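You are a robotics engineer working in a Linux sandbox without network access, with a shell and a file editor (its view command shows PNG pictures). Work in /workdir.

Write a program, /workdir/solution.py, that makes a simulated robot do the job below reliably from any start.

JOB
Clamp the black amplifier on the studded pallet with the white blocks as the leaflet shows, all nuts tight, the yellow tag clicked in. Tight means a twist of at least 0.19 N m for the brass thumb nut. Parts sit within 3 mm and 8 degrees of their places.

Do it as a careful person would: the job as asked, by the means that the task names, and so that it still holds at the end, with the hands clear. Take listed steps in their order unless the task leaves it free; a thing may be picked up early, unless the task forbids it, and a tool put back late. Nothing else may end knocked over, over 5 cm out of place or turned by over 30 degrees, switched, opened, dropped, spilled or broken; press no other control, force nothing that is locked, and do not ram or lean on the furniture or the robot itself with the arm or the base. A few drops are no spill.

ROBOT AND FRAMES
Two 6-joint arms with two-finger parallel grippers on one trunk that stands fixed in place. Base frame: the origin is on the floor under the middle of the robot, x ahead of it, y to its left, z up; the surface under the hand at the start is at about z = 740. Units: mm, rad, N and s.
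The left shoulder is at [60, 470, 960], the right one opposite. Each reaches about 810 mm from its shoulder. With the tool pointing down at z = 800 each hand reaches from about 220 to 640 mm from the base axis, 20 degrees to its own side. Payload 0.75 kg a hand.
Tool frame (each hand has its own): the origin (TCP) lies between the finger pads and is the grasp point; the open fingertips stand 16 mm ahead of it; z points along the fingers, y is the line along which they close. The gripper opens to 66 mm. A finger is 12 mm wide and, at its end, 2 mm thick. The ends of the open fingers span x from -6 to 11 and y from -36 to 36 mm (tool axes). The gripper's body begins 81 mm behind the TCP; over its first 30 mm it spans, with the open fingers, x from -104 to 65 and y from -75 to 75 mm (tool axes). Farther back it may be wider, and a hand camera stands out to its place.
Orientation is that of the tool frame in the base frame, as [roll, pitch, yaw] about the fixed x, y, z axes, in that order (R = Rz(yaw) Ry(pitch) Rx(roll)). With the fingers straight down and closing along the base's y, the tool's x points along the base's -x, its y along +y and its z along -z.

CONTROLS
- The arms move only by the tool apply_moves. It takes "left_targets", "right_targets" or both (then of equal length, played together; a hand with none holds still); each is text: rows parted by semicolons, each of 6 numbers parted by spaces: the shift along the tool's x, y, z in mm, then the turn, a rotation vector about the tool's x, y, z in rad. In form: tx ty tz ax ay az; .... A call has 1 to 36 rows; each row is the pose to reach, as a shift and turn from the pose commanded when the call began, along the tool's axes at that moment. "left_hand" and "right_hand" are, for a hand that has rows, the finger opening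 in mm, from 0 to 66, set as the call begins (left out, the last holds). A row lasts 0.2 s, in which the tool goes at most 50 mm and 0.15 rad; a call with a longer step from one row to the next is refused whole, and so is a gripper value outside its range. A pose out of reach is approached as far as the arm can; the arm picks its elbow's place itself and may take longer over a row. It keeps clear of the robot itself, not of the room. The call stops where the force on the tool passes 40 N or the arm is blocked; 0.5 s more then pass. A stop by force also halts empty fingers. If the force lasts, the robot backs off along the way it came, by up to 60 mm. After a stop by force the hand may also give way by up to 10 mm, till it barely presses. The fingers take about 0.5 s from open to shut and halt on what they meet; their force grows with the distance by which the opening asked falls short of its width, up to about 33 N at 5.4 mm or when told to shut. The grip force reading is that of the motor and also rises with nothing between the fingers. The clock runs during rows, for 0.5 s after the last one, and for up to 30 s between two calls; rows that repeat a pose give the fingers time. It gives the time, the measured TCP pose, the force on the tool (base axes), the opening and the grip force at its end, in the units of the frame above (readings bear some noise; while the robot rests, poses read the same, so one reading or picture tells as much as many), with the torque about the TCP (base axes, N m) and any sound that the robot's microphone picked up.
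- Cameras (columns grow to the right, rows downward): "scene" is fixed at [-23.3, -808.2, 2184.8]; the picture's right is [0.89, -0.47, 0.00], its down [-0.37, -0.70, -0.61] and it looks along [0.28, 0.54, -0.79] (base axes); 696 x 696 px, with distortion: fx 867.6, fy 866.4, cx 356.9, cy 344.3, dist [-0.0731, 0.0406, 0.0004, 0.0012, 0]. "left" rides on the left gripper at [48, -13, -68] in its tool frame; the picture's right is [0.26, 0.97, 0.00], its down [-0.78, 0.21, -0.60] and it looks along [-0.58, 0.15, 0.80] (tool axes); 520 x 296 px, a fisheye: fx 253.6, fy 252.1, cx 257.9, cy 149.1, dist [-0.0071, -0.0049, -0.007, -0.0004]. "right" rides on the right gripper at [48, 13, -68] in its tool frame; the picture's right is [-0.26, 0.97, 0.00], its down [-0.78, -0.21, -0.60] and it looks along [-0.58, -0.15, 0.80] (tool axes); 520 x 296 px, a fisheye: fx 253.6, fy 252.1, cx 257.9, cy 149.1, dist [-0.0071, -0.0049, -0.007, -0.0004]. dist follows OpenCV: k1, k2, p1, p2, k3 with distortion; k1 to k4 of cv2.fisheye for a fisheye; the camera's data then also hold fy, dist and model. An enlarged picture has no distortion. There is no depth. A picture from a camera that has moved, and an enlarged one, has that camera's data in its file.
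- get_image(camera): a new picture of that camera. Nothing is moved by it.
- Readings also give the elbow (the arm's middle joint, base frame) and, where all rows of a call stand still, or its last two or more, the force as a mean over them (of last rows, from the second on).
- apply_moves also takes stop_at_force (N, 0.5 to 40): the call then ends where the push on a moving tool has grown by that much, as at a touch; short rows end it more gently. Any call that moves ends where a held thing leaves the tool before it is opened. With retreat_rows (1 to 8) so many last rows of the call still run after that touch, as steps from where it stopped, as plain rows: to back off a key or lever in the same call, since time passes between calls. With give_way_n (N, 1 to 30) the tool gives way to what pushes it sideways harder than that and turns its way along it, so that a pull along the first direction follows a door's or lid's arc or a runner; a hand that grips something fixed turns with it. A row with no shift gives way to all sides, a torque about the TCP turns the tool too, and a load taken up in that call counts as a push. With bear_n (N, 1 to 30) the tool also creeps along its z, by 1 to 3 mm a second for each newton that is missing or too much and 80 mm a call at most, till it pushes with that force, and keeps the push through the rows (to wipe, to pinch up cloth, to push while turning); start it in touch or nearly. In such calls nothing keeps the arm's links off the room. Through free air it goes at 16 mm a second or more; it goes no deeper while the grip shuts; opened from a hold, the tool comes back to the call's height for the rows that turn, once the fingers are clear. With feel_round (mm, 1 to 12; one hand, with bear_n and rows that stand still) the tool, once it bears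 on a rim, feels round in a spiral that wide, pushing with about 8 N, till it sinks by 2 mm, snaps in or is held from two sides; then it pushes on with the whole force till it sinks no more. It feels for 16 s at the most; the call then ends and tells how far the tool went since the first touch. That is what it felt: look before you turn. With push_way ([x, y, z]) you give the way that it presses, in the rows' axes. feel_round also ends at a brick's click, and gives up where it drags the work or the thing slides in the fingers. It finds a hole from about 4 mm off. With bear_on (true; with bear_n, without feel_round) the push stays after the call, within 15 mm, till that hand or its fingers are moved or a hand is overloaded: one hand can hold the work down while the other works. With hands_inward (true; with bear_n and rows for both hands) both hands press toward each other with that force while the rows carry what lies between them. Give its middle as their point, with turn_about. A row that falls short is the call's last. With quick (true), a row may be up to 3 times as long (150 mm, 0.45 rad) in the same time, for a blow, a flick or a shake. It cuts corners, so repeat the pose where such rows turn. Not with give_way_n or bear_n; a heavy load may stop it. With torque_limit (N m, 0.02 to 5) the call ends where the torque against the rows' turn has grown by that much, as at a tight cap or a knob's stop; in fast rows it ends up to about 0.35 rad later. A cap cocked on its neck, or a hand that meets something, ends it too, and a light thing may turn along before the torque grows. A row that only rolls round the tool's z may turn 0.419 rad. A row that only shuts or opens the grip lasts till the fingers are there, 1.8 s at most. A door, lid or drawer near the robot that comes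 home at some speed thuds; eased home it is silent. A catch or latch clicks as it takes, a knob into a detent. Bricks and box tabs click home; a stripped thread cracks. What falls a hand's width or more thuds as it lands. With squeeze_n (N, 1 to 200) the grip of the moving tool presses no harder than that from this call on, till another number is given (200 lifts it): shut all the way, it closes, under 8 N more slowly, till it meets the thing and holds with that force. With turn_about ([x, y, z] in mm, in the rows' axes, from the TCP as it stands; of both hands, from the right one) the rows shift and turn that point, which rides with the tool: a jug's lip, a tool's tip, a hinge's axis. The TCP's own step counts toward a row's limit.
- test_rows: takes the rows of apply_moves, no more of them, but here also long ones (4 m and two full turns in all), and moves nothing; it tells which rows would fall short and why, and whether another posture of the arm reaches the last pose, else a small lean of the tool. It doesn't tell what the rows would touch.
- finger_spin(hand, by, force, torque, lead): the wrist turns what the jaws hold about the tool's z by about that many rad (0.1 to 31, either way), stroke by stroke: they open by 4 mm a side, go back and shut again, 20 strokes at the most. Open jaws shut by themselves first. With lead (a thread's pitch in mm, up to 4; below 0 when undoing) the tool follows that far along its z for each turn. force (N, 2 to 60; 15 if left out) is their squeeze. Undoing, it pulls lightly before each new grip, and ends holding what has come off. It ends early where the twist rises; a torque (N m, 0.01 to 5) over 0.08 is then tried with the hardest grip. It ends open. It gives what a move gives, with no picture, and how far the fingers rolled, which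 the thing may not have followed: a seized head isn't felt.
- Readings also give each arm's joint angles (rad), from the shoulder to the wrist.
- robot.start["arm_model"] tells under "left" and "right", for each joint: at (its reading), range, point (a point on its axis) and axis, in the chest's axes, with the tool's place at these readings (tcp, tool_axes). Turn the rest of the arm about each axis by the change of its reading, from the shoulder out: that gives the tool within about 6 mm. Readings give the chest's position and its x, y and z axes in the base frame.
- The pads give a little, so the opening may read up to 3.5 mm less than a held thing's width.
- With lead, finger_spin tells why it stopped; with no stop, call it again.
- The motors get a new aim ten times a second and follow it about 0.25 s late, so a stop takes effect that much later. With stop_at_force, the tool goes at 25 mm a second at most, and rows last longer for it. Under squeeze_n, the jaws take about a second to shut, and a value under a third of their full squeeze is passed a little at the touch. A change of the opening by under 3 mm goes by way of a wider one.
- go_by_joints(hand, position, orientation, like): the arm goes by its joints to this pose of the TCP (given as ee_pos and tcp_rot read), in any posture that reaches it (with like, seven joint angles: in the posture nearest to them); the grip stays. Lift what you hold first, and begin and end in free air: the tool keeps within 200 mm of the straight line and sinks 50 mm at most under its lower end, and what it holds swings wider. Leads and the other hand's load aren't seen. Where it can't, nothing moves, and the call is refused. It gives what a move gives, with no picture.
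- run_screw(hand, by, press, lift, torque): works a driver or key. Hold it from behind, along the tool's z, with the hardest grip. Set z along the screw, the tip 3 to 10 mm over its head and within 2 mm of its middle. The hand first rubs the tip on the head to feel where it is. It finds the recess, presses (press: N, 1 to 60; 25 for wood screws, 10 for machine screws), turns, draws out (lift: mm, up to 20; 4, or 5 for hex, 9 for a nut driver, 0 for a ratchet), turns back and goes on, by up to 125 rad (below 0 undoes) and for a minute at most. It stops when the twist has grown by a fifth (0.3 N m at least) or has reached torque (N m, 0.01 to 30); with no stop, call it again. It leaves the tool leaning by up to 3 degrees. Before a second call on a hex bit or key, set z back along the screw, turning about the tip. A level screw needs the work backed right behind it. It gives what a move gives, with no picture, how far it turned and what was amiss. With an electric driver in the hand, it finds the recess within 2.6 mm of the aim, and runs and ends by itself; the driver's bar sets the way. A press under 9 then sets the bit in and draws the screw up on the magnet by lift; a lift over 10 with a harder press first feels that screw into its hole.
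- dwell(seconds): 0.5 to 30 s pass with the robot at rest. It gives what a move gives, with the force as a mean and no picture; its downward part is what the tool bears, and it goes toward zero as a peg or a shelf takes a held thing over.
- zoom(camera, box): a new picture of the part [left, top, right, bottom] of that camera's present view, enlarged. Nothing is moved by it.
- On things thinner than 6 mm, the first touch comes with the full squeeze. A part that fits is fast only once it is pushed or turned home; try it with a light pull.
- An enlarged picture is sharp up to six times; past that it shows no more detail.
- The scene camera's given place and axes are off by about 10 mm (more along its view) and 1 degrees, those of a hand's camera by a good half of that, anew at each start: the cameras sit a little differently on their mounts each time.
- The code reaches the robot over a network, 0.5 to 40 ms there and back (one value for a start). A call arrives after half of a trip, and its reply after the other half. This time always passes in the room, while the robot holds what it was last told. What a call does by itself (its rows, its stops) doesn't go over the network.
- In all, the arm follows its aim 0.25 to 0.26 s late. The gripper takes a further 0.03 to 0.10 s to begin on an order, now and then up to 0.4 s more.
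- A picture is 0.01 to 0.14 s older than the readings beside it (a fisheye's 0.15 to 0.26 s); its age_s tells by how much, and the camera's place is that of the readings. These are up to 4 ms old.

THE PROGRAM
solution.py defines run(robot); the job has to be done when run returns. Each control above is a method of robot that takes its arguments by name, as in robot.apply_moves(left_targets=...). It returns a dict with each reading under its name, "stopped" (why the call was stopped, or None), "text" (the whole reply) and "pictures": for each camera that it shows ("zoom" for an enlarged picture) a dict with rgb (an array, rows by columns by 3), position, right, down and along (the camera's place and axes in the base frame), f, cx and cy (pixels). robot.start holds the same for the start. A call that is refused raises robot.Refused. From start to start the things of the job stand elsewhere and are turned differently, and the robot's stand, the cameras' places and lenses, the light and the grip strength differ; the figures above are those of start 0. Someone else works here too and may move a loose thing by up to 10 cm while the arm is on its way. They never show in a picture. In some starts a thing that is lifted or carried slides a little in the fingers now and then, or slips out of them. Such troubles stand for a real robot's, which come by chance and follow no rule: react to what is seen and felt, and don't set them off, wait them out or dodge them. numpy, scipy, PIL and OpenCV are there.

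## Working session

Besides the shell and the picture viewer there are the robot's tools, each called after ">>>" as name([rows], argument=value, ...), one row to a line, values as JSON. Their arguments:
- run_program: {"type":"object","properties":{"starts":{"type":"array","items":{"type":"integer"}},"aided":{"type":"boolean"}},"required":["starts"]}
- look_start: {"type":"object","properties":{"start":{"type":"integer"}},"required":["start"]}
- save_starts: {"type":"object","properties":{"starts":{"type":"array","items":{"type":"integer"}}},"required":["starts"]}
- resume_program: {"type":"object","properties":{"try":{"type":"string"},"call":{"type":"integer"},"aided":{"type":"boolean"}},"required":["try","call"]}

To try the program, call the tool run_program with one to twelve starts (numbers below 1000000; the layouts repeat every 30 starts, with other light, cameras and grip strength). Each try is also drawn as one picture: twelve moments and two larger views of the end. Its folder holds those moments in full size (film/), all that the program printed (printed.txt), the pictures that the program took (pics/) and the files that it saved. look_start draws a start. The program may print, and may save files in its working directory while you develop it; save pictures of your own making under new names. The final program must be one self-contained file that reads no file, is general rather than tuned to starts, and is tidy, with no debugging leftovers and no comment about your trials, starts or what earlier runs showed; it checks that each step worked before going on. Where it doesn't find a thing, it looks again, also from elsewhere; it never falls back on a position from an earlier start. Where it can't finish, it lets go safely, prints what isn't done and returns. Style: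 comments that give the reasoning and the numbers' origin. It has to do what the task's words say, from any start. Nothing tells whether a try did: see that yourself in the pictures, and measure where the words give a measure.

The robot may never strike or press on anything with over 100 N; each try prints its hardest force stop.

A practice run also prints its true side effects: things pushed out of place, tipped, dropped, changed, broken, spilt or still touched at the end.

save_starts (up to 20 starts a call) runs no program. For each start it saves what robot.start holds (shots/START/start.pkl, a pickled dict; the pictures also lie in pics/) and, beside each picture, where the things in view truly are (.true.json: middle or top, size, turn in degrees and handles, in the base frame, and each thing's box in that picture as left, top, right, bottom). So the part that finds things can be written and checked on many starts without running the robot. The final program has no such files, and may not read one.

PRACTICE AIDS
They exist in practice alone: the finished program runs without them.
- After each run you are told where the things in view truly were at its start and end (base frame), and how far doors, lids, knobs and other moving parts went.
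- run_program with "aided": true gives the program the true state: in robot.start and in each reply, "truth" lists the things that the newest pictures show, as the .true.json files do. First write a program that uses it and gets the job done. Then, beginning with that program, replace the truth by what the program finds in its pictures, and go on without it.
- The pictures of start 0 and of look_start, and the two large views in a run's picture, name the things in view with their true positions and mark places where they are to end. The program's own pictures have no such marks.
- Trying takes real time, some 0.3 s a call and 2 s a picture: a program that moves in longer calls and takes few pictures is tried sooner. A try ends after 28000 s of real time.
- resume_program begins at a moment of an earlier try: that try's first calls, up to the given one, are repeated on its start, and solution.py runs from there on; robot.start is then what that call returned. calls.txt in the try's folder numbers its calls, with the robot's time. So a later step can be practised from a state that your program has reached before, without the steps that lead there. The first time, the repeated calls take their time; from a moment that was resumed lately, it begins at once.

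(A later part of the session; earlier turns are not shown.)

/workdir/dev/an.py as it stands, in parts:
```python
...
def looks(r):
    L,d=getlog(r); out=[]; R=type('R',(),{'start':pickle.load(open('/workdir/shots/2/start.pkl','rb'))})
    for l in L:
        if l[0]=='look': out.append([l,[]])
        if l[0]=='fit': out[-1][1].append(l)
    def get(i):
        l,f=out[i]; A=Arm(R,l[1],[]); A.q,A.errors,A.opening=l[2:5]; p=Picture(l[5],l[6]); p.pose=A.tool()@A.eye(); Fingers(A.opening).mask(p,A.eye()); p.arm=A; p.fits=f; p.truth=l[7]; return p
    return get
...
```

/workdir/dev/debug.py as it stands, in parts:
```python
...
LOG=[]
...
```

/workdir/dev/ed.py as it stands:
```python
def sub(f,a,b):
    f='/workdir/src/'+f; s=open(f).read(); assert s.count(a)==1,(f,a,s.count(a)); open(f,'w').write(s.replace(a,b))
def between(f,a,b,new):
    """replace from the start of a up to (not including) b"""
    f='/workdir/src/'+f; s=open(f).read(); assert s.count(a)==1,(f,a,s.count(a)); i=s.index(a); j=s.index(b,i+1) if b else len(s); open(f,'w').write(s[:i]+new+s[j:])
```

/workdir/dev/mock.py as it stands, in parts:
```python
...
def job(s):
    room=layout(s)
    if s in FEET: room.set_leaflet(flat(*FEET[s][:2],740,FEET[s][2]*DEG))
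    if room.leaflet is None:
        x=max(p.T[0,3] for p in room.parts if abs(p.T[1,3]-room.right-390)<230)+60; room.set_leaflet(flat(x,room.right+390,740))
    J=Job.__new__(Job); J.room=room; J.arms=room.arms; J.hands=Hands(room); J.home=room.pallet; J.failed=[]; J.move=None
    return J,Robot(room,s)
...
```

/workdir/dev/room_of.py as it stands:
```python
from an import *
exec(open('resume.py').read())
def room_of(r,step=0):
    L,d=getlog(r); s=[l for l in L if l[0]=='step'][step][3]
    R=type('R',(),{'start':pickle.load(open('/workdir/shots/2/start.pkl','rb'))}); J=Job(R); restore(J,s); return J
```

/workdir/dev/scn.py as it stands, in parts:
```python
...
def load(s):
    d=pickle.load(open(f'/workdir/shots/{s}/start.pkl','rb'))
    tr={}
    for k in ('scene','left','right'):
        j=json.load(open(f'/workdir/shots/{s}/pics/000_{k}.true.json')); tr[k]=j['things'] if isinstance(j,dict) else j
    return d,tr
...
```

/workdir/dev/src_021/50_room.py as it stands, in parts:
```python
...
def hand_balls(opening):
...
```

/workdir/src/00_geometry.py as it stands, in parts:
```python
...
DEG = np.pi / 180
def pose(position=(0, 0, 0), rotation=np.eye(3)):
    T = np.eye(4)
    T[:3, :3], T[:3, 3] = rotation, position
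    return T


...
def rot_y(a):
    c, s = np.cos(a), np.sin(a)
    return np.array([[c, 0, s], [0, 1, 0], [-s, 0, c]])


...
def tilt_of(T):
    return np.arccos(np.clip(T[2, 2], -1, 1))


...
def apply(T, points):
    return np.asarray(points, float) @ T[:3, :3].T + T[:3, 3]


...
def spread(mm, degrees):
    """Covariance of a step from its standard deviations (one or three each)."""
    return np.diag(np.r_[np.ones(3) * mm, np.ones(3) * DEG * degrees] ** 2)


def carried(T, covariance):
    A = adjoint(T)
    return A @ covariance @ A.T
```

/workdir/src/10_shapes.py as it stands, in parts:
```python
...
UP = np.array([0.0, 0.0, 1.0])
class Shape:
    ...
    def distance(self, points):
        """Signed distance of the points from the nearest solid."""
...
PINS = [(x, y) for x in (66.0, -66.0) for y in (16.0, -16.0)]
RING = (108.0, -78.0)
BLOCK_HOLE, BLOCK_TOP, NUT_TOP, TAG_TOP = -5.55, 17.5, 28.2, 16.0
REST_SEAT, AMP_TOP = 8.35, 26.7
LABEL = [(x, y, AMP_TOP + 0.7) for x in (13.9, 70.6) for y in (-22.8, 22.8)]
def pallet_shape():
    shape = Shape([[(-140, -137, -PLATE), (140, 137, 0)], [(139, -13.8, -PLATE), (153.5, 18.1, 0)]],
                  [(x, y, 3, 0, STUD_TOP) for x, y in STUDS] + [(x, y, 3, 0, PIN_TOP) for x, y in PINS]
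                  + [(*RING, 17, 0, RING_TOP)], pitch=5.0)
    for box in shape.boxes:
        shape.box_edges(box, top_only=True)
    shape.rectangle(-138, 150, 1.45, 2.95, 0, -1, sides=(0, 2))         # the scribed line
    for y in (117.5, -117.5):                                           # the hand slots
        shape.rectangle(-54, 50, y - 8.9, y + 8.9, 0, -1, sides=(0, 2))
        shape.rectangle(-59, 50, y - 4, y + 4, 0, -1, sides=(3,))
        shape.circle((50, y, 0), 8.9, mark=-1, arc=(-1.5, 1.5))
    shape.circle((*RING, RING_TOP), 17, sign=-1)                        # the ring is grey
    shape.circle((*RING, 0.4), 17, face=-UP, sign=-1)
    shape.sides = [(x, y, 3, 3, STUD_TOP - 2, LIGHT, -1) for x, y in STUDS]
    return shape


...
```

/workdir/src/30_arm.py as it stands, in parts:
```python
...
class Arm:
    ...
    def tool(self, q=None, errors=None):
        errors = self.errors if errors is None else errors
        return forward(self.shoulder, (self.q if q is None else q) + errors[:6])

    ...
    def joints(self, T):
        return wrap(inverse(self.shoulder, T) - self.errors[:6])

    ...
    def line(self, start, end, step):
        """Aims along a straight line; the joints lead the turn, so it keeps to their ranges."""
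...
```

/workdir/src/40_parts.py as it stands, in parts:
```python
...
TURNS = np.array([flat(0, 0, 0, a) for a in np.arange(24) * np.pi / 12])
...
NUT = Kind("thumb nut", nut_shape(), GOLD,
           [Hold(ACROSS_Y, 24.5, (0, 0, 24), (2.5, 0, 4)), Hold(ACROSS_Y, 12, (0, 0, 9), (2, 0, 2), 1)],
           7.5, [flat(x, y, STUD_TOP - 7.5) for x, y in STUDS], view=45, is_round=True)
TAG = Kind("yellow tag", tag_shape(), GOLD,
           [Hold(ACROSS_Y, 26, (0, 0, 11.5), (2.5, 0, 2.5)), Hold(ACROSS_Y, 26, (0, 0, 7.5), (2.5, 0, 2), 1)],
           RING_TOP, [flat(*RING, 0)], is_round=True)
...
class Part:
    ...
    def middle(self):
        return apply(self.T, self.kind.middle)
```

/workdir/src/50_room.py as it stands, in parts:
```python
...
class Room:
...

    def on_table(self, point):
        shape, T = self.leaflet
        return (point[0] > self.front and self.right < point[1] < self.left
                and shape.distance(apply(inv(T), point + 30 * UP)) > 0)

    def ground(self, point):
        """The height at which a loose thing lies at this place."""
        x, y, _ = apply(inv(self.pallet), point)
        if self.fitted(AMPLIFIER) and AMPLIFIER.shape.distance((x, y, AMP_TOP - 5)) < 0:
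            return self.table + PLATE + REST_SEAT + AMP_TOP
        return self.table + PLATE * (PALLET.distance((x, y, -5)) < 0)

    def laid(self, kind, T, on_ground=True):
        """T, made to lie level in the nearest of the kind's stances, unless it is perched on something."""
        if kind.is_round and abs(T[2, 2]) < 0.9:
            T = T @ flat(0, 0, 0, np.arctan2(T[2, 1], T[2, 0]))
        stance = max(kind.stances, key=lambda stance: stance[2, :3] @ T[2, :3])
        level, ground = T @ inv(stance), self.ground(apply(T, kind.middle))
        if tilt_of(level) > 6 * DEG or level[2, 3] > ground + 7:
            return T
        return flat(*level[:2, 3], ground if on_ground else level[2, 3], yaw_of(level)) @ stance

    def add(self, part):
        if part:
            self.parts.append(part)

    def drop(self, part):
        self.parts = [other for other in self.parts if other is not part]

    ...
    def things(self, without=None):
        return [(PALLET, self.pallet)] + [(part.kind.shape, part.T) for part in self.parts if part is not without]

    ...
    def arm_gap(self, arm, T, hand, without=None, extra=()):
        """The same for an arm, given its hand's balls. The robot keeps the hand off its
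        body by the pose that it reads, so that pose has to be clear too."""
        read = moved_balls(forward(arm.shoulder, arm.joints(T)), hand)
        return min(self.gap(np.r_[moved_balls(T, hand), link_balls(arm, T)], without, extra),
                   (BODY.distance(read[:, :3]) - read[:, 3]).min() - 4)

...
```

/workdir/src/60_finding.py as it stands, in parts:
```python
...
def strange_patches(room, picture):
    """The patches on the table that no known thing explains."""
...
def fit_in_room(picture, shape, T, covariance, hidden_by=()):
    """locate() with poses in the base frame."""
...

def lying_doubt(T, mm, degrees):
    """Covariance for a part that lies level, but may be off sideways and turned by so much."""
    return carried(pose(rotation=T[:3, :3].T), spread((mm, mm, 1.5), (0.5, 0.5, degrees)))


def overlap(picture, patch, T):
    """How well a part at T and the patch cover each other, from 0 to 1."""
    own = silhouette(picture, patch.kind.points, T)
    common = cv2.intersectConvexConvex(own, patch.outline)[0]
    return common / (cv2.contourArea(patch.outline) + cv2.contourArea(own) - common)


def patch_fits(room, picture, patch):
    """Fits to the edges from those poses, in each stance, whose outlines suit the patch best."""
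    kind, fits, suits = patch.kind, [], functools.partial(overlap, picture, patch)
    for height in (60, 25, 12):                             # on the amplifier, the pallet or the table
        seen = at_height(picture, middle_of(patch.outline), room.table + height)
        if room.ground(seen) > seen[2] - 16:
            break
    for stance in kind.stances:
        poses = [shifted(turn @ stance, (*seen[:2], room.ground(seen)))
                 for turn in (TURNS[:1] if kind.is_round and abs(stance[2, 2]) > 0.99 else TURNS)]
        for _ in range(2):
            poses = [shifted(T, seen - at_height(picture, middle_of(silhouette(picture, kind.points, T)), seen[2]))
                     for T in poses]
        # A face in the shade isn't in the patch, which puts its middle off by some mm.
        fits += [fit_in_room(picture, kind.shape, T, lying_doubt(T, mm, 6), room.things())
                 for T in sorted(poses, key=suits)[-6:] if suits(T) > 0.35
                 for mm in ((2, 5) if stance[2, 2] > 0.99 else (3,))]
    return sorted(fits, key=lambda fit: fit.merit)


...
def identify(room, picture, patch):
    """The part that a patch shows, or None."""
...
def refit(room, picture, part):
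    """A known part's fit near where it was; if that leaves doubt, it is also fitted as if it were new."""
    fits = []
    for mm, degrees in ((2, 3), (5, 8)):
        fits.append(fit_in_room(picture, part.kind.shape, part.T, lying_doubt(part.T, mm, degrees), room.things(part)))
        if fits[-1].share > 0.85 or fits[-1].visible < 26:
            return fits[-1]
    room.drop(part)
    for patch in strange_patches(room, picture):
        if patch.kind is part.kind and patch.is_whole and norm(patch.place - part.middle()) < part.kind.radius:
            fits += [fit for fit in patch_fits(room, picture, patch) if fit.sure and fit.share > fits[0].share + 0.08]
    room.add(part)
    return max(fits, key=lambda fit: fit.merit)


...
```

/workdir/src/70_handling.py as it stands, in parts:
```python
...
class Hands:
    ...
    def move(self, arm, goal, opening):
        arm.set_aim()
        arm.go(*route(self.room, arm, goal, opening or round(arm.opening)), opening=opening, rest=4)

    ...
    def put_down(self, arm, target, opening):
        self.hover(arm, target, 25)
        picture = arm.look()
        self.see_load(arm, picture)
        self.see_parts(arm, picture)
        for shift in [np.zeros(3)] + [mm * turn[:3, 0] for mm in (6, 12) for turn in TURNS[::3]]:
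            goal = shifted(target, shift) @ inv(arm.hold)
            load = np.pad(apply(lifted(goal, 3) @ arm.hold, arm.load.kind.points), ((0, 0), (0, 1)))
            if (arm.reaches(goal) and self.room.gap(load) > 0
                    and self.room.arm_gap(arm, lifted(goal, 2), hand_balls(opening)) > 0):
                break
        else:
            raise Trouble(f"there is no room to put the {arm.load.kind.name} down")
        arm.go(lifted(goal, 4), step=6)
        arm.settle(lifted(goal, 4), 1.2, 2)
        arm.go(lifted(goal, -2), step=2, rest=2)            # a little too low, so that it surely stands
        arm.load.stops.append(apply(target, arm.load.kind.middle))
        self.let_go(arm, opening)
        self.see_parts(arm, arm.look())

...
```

View /workdir/dev/b.png

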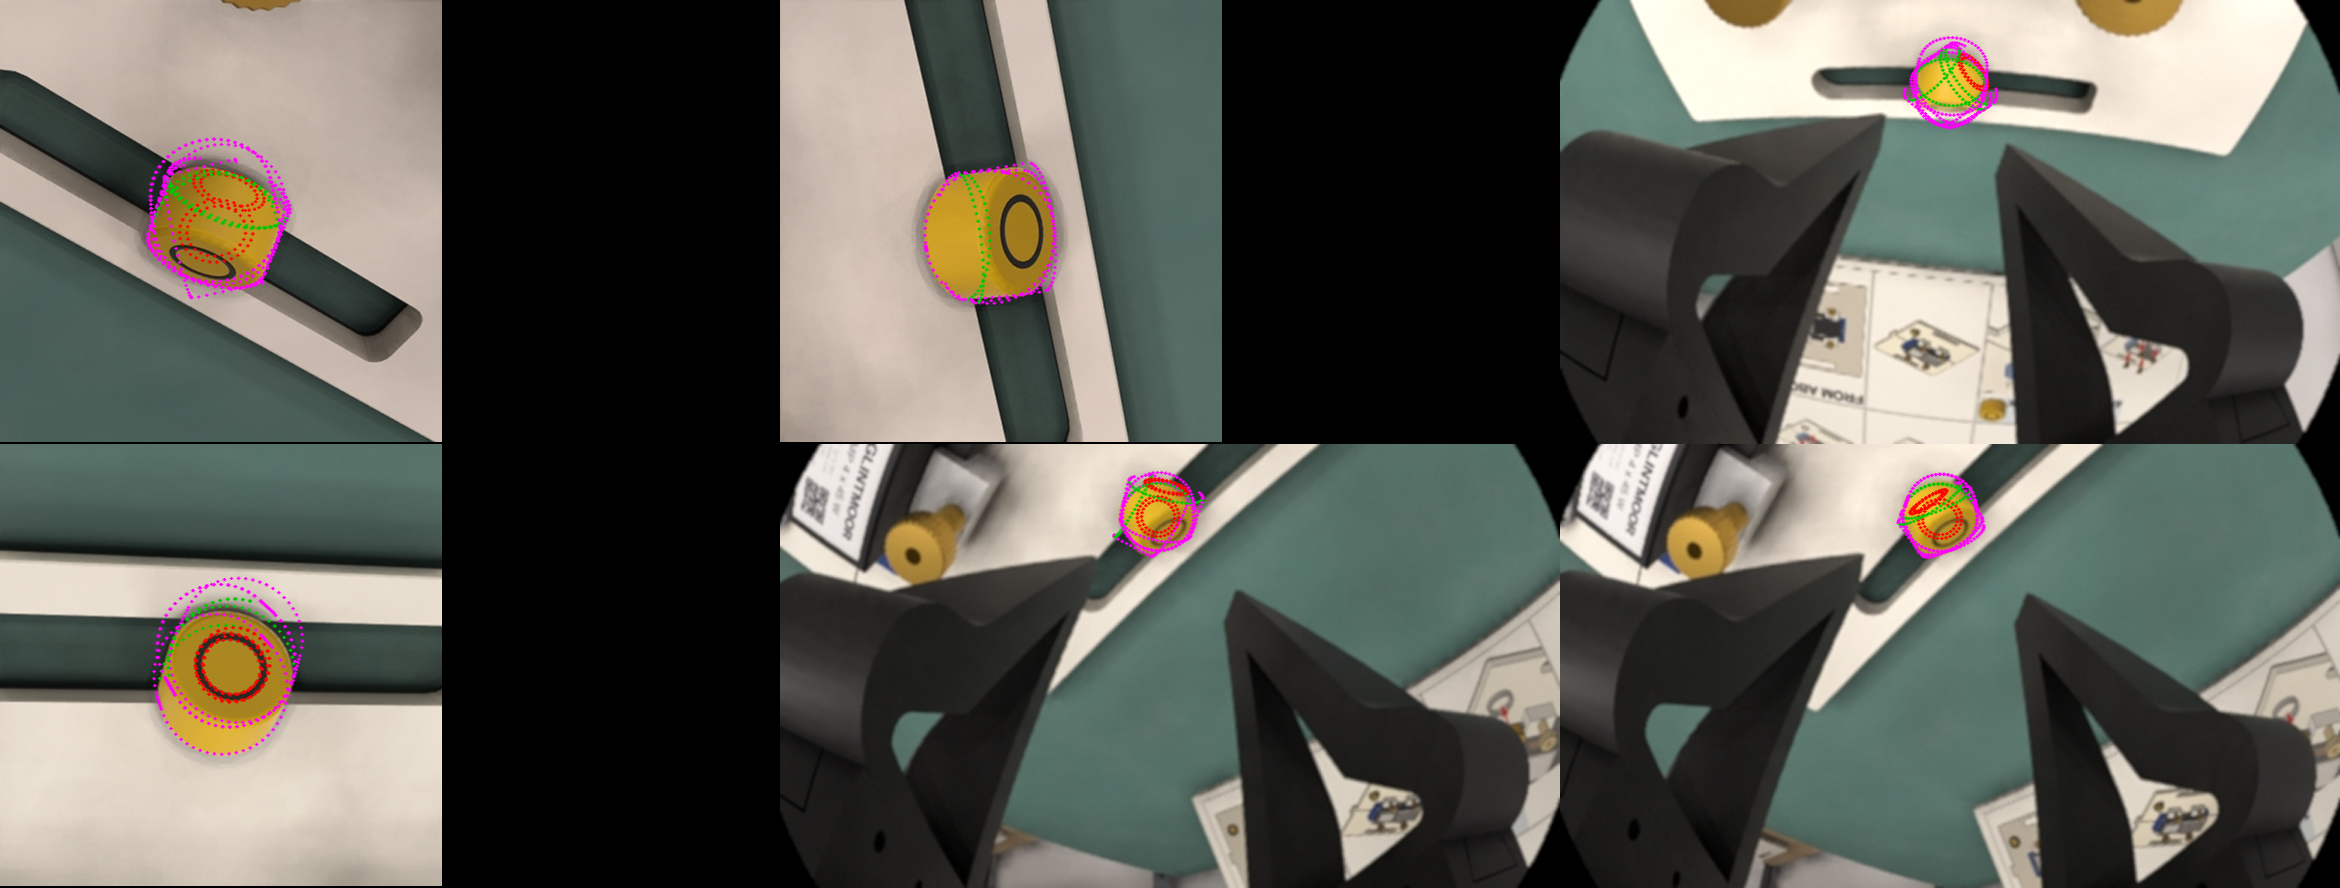

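View /workdir/dev/a.png

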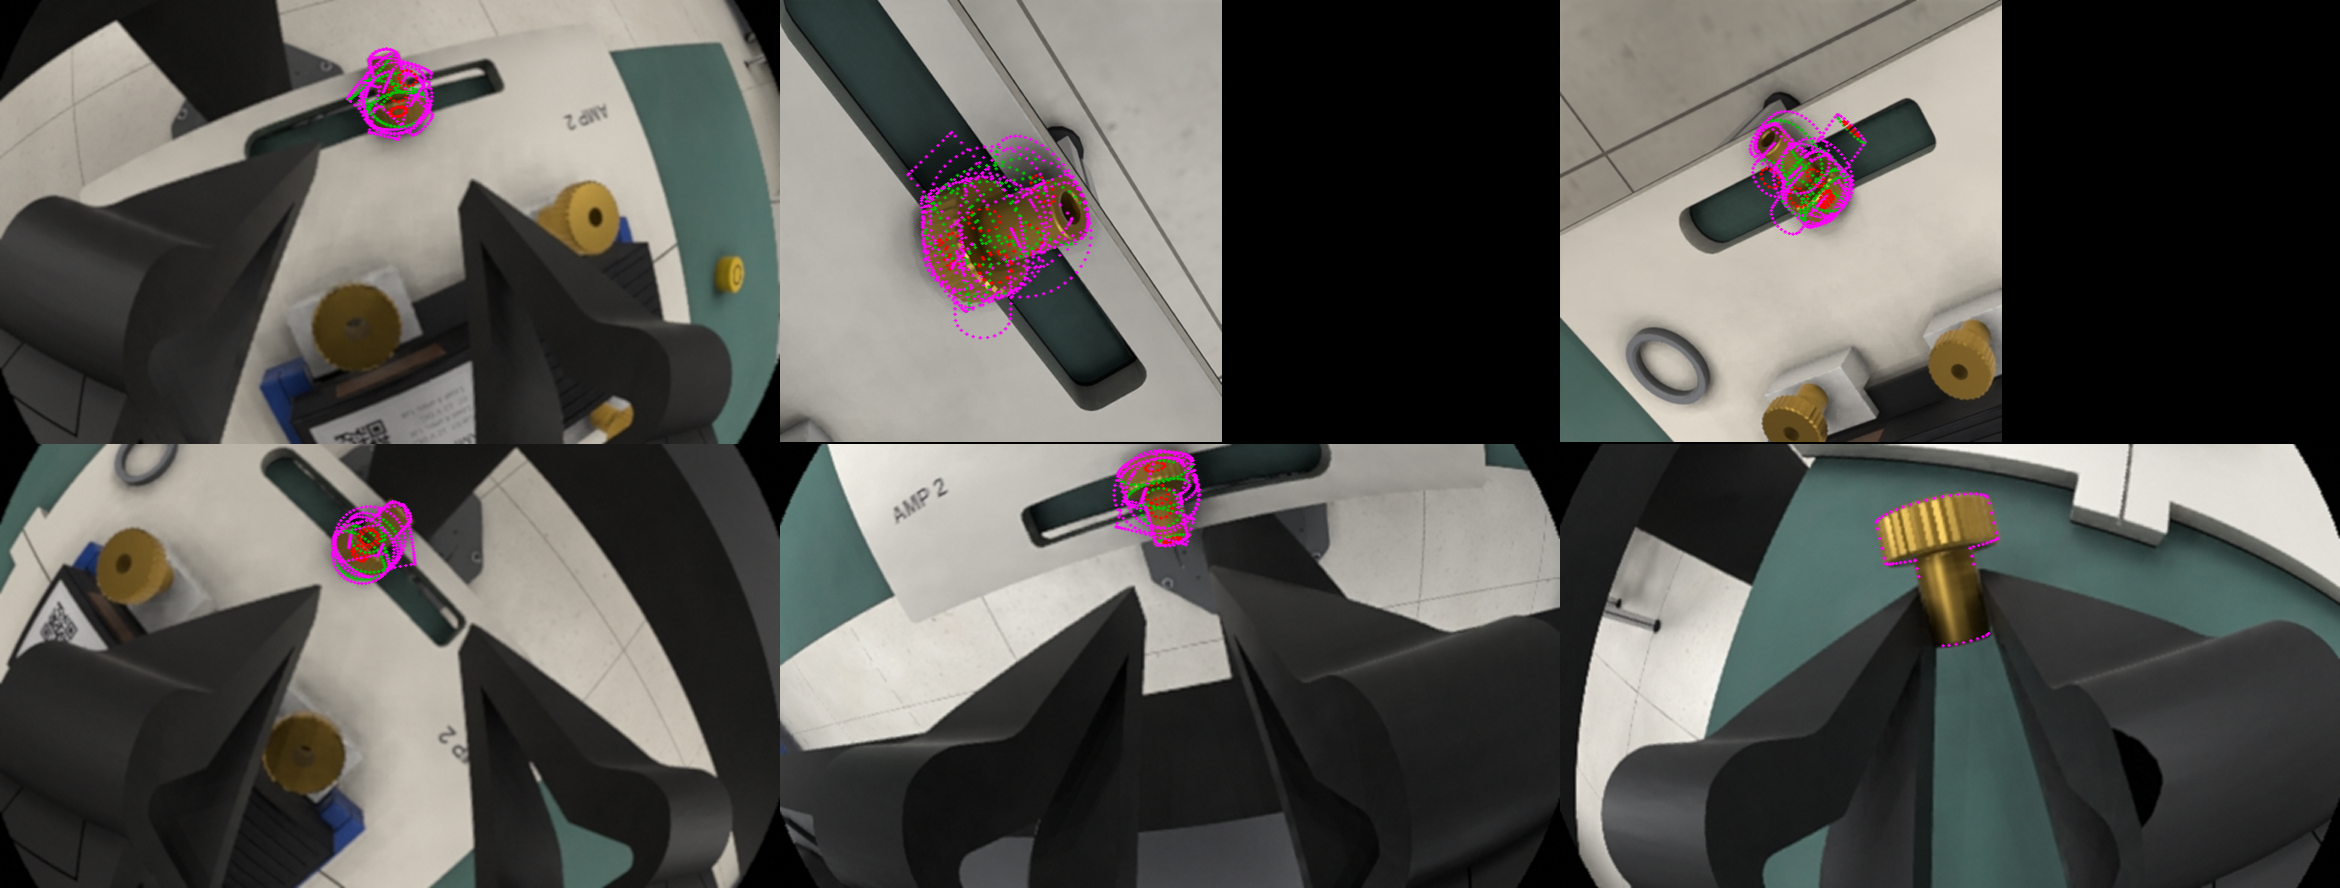

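```bash
cd /workdir/dev; cp -r ../src src_030; cat > /tmp/e.py <<'EOF'
from ed import *
sub('10_shapes.py','''RING = (108.0, -78.0)
''','''RING = (108.0, -78.0)
SLOT = 117.5                                    # the two hand slots lie at this y
''')
sub('10_shapes.py','''    for y in (117.5, -117.5):                                           # the hand slots
''','''    for y in (SLOT, -SLOT):
''')
between('50_room.py','    def on_table(self, point):','    def ground(','''    def on_table(self, point):
        shape, T = self.leaflet
        return self.ground(point) > self.table or (point[0] > self.front and self.right < point[1] < self.left
                                                   and shape.distance(apply(inv(T), point + 30 * UP)) > 0)

    def in_slot(self, kind, point):
        """A round part may roll into a hand slot of the pallet, and then lies lower and at any tilt."""
        x, y, _ = abs(apply(inv(self.pallet), point))
        return kind.is_round and x < 65 and abs(y - SLOT) < 16

''')
sub('50_room.py','''        if tilt_of(level) > 6 * DEG or level[2, 3] > ground + 7:''','''        if tilt_of(level) > 6 * DEG or level[2, 3] > ground + 7 or self.in_slot(kind, apply(T, kind.middle)):''')
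between('60_finding.py','def lying_doubt(','def overlap(','''def lying_doubt(room, kind, T, mm, degrees):
    """Covariance for a part that lies level, but may be off sideways and turned by so much."""
    tilt = degrees if room.in_slot(kind, apply(T, kind.middle)) else 0.5
    return carried(pose(kind.middle, T[:3, :3].T), spread((mm, mm, 1.5), (tilt, tilt, degrees)))


''')
sub('60_finding.py','''    for stance in kind.stances:
''','''    sunk = [pose((0, 0, 6), rot_y(tilt * DEG)) @ pose(-kind.middle) for tilt in range(20, 170, 15)]
    for stance in kind.stances + sunk * int(room.in_slot(kind, seen)):
''')
sub('60_finding.py','lying_doubt(T, mm, 6)','lying_doubt(room, kind, T, mm, 6)')
sub('60_finding.py','''        fits.append(fit_in_room(picture, part.kind.shape, part.T, lying_doubt(part.T, mm, degrees), room.things(part)))
''','''        doubt = lying_doubt(room, part.kind, part.T, mm, degrees)
        fits.append(fit_in_room(picture, part.kind.shape, part.T, doubt, room.things(part)))
''')
sub('70_handling.py','''        for shift in [np.zeros(3)] + [mm * turn[:3, 0] for mm in (6, 12) for turn in TURNS[::3]]:
''','''        for shift in (0 * UP, *(mm * turn[:3, 0] for mm in (6, 12) for turn in TURNS[::3]), 4 * UP, 8 * UP):
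''')
EOF
PYTHONPATH=. python /tmp/e.py; cat > /tmp/d.py <<'EOF'
from room_of import *
import time
for r,step,kind,ii in (('030_start181',33,TAG,(165,166,167,168,169,172,173,174,178,179)),('030_start160',29,NUT,(163,164,165,287,288,289,336,337))):
    g=looks(r); room=room_of(r,step).room; room.parts=[p for p in room.parts if p.place is not None or p.kind is not kind]
    last=None
    for i in ii:
        p=g(i); k=kind.name.split()[-1]; t0=time.time()
        tr=[(t['centre'],t['tilt']) for t in p.truth or [] if k in t['name'] and t['centre'][2]<775]
        out=[]
        for patch in strange_patches(room,p):
            if patch.kind is kind and patch.is_whole:
                f=patch_fits(room,p,patch)[-1]; part=identify(room,p,patch)
                out.append((round(f.share,2),part and (part.middle().round().tolist(),round(tilt_of(part.T)/DEG))))
                new=part
        rf=None
        if last is not None and p.lens is not None:
            room.add(last); f=refit(room,p,last); room.drop(last); rf=(round(f.share,2),f.good,apply(f.T,kind.middle).round().tolist(),round(tilt_of(f.T)/DEG))
        if out and new: last=new
        print(i,'fish' if p.lens is not None else 'zoom',tr,out,'refit',rf,round(time.time()-t0,1))
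EOF
PYTHONPATH=.:$PYTHONPATH timeout 550 python /tmp/d.py; cat ../src/20_vision.py | sed -n 95,194p
```

```text
165 fish [([457.0, 22.0, 758.0], 40)] [(0.76, ([459.0, 23.0, 758.0], 49))] refit None 19.7
166 zoom [([457.0, 22.0, 758.0], 40)] [(0.96, ([460.0, 23.0, 757.0], 40))] refit None 15.0
167 fish [([457.0, 22.0, 758.0], 40)] [(0.89, ([459.0, 22.0, 758.0], 156))] refit (0.81, True, [460.0, 23.0, 757.0], 41) 15.4
168 zoom [([457.0, 22.0, 758.0], 40)] [(0.98, ([460.0, 22.0, 757.0], 40))] refit None 15.8
169 fish [([457.0, 22.0, 758.0], 40)] [(0.68, ([462.0, 22.0, 756.0], 43))] refit (0.57, False, [462.0, 22.0, 758.0], 42) 33.0
172 fish [([457.0, 22.0, 758.0], 40)] [(0.72, ([460.0, 23.0, 758.0], 157))] refit (0.74, True, [461.0, 23.0, 755.0], 39) 26.5
173 zoom [([457.0, 22.0, 758.0], 40)] [(0.86, ([459.0, 22.0, 757.0], 40))] refit None 15.9
174 fish [([457.0, 22.0, 758.0], 40)] [(0.77, ([460.0, 23.0, 756.0], 41))] refit (0.78, True, [460.0, 23.0, 756.0], 40) 30.1
178 zoom [([457.0, 22.0, 758.0], 40)] [(0.9, ([459.0, 22.0, 756.0], 40))] refit None 15.5
179 fish [([457.0, 22.0, 758.0], 40)] [(0.93, ([460.0, 22.0, 757.0], 153))] refit (0.78, True, [461.0, 22.0, 755.0], 40) 19.3
163 fish [([249.0, 95.0, 757.0], 116)] [(0.81, ([257.0, 97.0, 758.0], 114))] refit None 10.8
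164 fish [([249.0, 95.0, 757.0], 116)] [(0.8, ([254.0, 94.0, 758.0], 116))] refit (0.8, True, [254.0, 95.0, 757.0], 114) 15.5
165 zoom [([249.0, 95.0, 757.0], 116)] [(0.87, ([255.0, 95.0, 759.0], 117))] refit None 14.9
287 fish [([249.0, 95.0, 757.0], 116)] [(0.77, ([254.0, 99.0, 762.0], 73)), (0.88, ([986.0, -106.0, 750.0], 73))] refit (0.77, True, [254.0, 96.0, 758.0], 118) 26.3
288 zoom [([249.0, 95.0, 757.0], 116)] [(0.94, ([256.0, 98.0, 760.0], 117))] refit None 11.9
289 fish [([249.0, 95.0, 757.0], 116)] [(0.8, ([257.0, 97.0, 759.0], 112))] refit (0.79, True, [257.0, 97.0, 760.0], 114) 19.3
336 zoom [([249.0, 95.0, 757.0], 116)] [(0.79, ([258.0, 97.0, 761.0], 121))] refit None 17.8
337 fish [([249.0, 95.0, 757.0], 116)] [(0.78, ([256.0, 95.0, 759.0], 112))] refit (0.78, True, [256.0, 95.0, 759.0], 112) 21.6
def edge_pixels(picture, shape, T, screens):
    """The shape's visible edge points: pixel, normal, slope by a step of T, channel, sign.

    screens are (shape, pose in the camera's frame) of things that may hide it.
    """
    rows = shape.edges(inv(T)[:3, 3])
    points = apply(T, rows[:, :3])
    pixel = picture.project(points)
    keep = picture.shows(pixel) & (points[:, 2] > 10)
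    for other, place in screens:
        back = inv(place)
        keep[keep] = ~other.hides(apply(back, points[keep]), back[:3, 3], grow=1.5)
    rows, points, pixel = rows[keep], points[keep], pixel[keep]
    by_shift = np.stack([picture.project(points + 0.01 * T[:3, i]) - pixel for i in range(3)], -1) / 0.01
    slope = np.concatenate([by_shift, np.cross(rows[:, None, :3], by_shift)], -1)
    tangent = np.einsum("nij,nj->ni", by_shift, rows[:, 3:6])
    normal = tangent[:, ::-1] * (1, -1) / (norm(tangent, axis=1)[:, None] + 1e-9)
    normal *= np.sign(np.einsum("ni,nij,nj->n", normal, by_shift, rows[:, 6:9]))[:, None]
    return pixel, normal, slope, rows[:, 9].astype(int), rows[:, 10]


def signed(values, channel, sign):
    """From both channels' slopes (n x m x 2) the one that tells; sign 0 takes any."""
    own = np.where(channel[:, None] == LIGHT, values[..., 0], values[..., 1]) * sign[:, None]
    return np.where(sign[:, None] == 0, np.hypot(values[..., 0], 1.5 * values[..., 1]), own)


def search(picture, shape, T, covariance, screens=()):
    """Roughly the pose, within the covariance, at which most edges lie on edges.

    Random steps are scored on a blurred picture; the best of them give the
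    spread and the blur of the next round.
    """
    random = np.random.default_rng(0)
    for _ in range(7):
        pixel, normal, slope, channel, sign = edge_pixels(picture, shape, T, screens)
        if len(pixel) < 12:
            break
        use = slice(None, None, 1 + len(pixel) // 160)
        pixel, normal, slope, channel, sign = pixel[use], normal[use], slope[use], channel[use], sign[use]
        reach = np.sqrt(np.einsum("ni,nij,jk,nlk,nl->n", normal, slope, covariance, slope, normal,
                                  optimize=True).mean())
        if reach < 1.2:
            break
        steps = random.multivariate_normal(np.zeros(6), covariance, 900, method="eigh")
        steps[0] = 0
        found = sample(picture.gradients(1 if reach < 4 else 2 if reach < 8 else 4),
                       pixel[:, None] + (slope @ steps.T).transpose(0, 2, 1))
        across = found[..., :2] * normal[:, None, :1] + found[..., 2:] * normal[:, None, 1:]
        strength = np.maximum(signed(across, channel, sign), 0)
        best = steps[np.argsort(-(strength / (strength + 1.5)).sum(0))[:20]]
        middle = best[:4].mean(0)
        covariance = 0.7 * (best - middle).T @ (best - middle) / len(best) + 0.05 * covariance
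        T = T @ motion(middle)
    return T


def refine(picture, shape, T, expected, covariance, screens=(), radii=(6, 4, 3, 2)):
    """Least squares on the distances to the nearest fitting edges, with a prior."""
    prior = inv(covariance)
    information, matched, visible = prior, 0, 0
    for radius in radii:
        pixel, normal, slope, channel, sign = edge_pixels(picture, shape, T, screens)
        visible = len(pixel)
        if visible < 12:
            return Fit(T, covariance, 0, visible)
        offsets = np.arange(-radius - 1, radius + 1.1, 0.5)
        profile = sample(picture.channels, pixel[:, None] + offsets[:, None] * normal[:, None])
        rise = signed(profile[:, 2:] - profile[:, :-2], channel, sign)
        before, here, after = rise[:, :-2], rise[:, 1:-1], rise[:, 2:]
        peak = (here >= before) & (here > after) & (here > 0.12)         # the grain stays below this
        place = offsets[2:-2] + 0.25 * (before - after) / np.minimum(before - 2 * here + after, -1e-6)
        # A weak ripple beside a strong edge comes from the camera's sharpening.
        merit = np.where(peak & (here > 0.25 * here.max(1, keepdims=True)), here / (np.abs(here) + 0.4), 0)
        along = np.einsum("ni,nij->nj", normal, slope)
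        off_prior, step, rows = step_of(inv(expected) @ T), np.zeros(6), np.arange(visible)
        for scale in (0.5 * radius, 0.35 * radius, 0.25 * radius):
            miss = place - (along @ step)[:, None]
            weight = merit / (1 + (miss / scale) ** 2) ** 2
            best = weight.argmax(1)
            # Neighbouring points err together, so each is trusted to 1 px only.
            weight = weight[rows, best]
            information = prior + (along.T * weight) @ along
            step = np.linalg.solve(information, along.T @ (weight * place[rows, best]) - prior @ off_prior)
        # An edge matches within a pixel, or within the 0.4 mm to which the shapes are known.
        matched = int(((abs(miss[rows, best]) < np.maximum(1, 0.4 * norm(along[:, :3], axis=1))) & (weight > 0)).sum())
        T = T @ motion(step)
    return Fit(T, inv(information), matched, visible)


def locate(picture, shape, expected, covariance, screens=()):
    """Fit the shape near where it is expected; the covariance is in its own frame."""
    def worth(fit):
        off = step_of(inv(expected) @ fit.T)
        return fit.share - 0.003 * off @ inv(covariance) @ off

    return max((refine(picture, shape, T, expected, covariance, screens)
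                for T in (expected, search(picture, shape, expected, covariance, screens))), key=worth)
```

```bash
cd /workdir/dev; cat > /tmp/e.py <<'EOF'
from ed import *
sub('50_room.py','''        return self.ground(point) > self.table or (point[0] > self.front and self.right < point[1] < self.left
                                                   and shape.distance(apply(inv(T), point + 30 * UP)) > 0)
''','''        is_within = self.front < point[0] < 800 and self.right < point[1] < self.left       # no arm reaches farther
        return self.ground(point) > self.table or is_within and shape.distance(apply(inv(T), point + 30 * UP)) > 0
''')
EOF
PYTHONPATH=. python /tmp/e.py; cat > /tmp/d.py <<'EOF'
import sys; sys.argv=['x','9','0']
from fuzz2 import *
s,name,T=pickle.load(open('/tmp/fz_2_52.pkl','rb'))
J,R=job(s); room=J.room
p=min([p for p in room.parts if p.kind.name==name],key=lambda p:norm(p.T[:3,3]-T[:3,3])); print(p.T[:3,3],T[:3,3],room.leaflet[1][:3,3],room.right); p.T=T
for i in range(30):
    debug.LOG.clear(); J.move=None
    try: J.step()
    except Trouble as t:
        print(t); l=[l for l in debug.LOG if l[0]=='route'][-1]; print(l[:4],[(T[:3,3].round(),round(np.arccos(-T[2,2])/DEG)) for T in l[4]])
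        arm=J.move.arm; pts=[arm.tool()]+l[4]; print(arm.load, arm.tool()[:3,3].round(), arm.q.round(2),[arm.joints(T).round(2) for T in l[4]])
        for a,b in zip(pts,pts[1:]): print([round(room.arm_gap(arm,arm.tool(q),hand_balls(42))) for q in arm.line(arm.joints(a),arm.joints(b),15)])
        break
print(R.notes)
EOF
PYTHONPATH=.:$PYTHONPATH timeout 550 python /tmp/d.py
```

```text
total 0 0
[ 575. -193.  740.] [ 630.23 -128.47  740.  ] [663. 100. 740.] -290
the right hand has no free way
('route', 'right', np.float64(-14.422878485971125), 6) [(array([ 580., -141.,  851.]), 35), (array([ 580., -138.,  841.]), 15), (array([ 580., -138.,  820.]), 15)]
None [ 580. -141.  812.] [ 0.59  0.78  1.39 -0.03  0.38 -1.58] [array([ 0.59,  0.71,  1.37, -0.03,  0.47, -1.58]), array([ 0.63,  0.97,  0.82, -0.17,  1.15, -2.57]), array([ 0.63,  0.99,  0.85, -0.17,  1.1 , -2.56])]
[-3, -4, -4]
[-2, 0, 2, 4, 6, 7, 8, 9, 11, 11, 12, 13, 14, 15, 17, 19, 19, 20, 21]
[21, 21]
['rL0/0', 'rL0/0', 'aL8/8', 'bR8/8', 'bR0/0>', 'bR0/0>', 'bL15/15', 'bR15/15>', 'bL15/15', 'PUSH55', 'bR15/15>']
```

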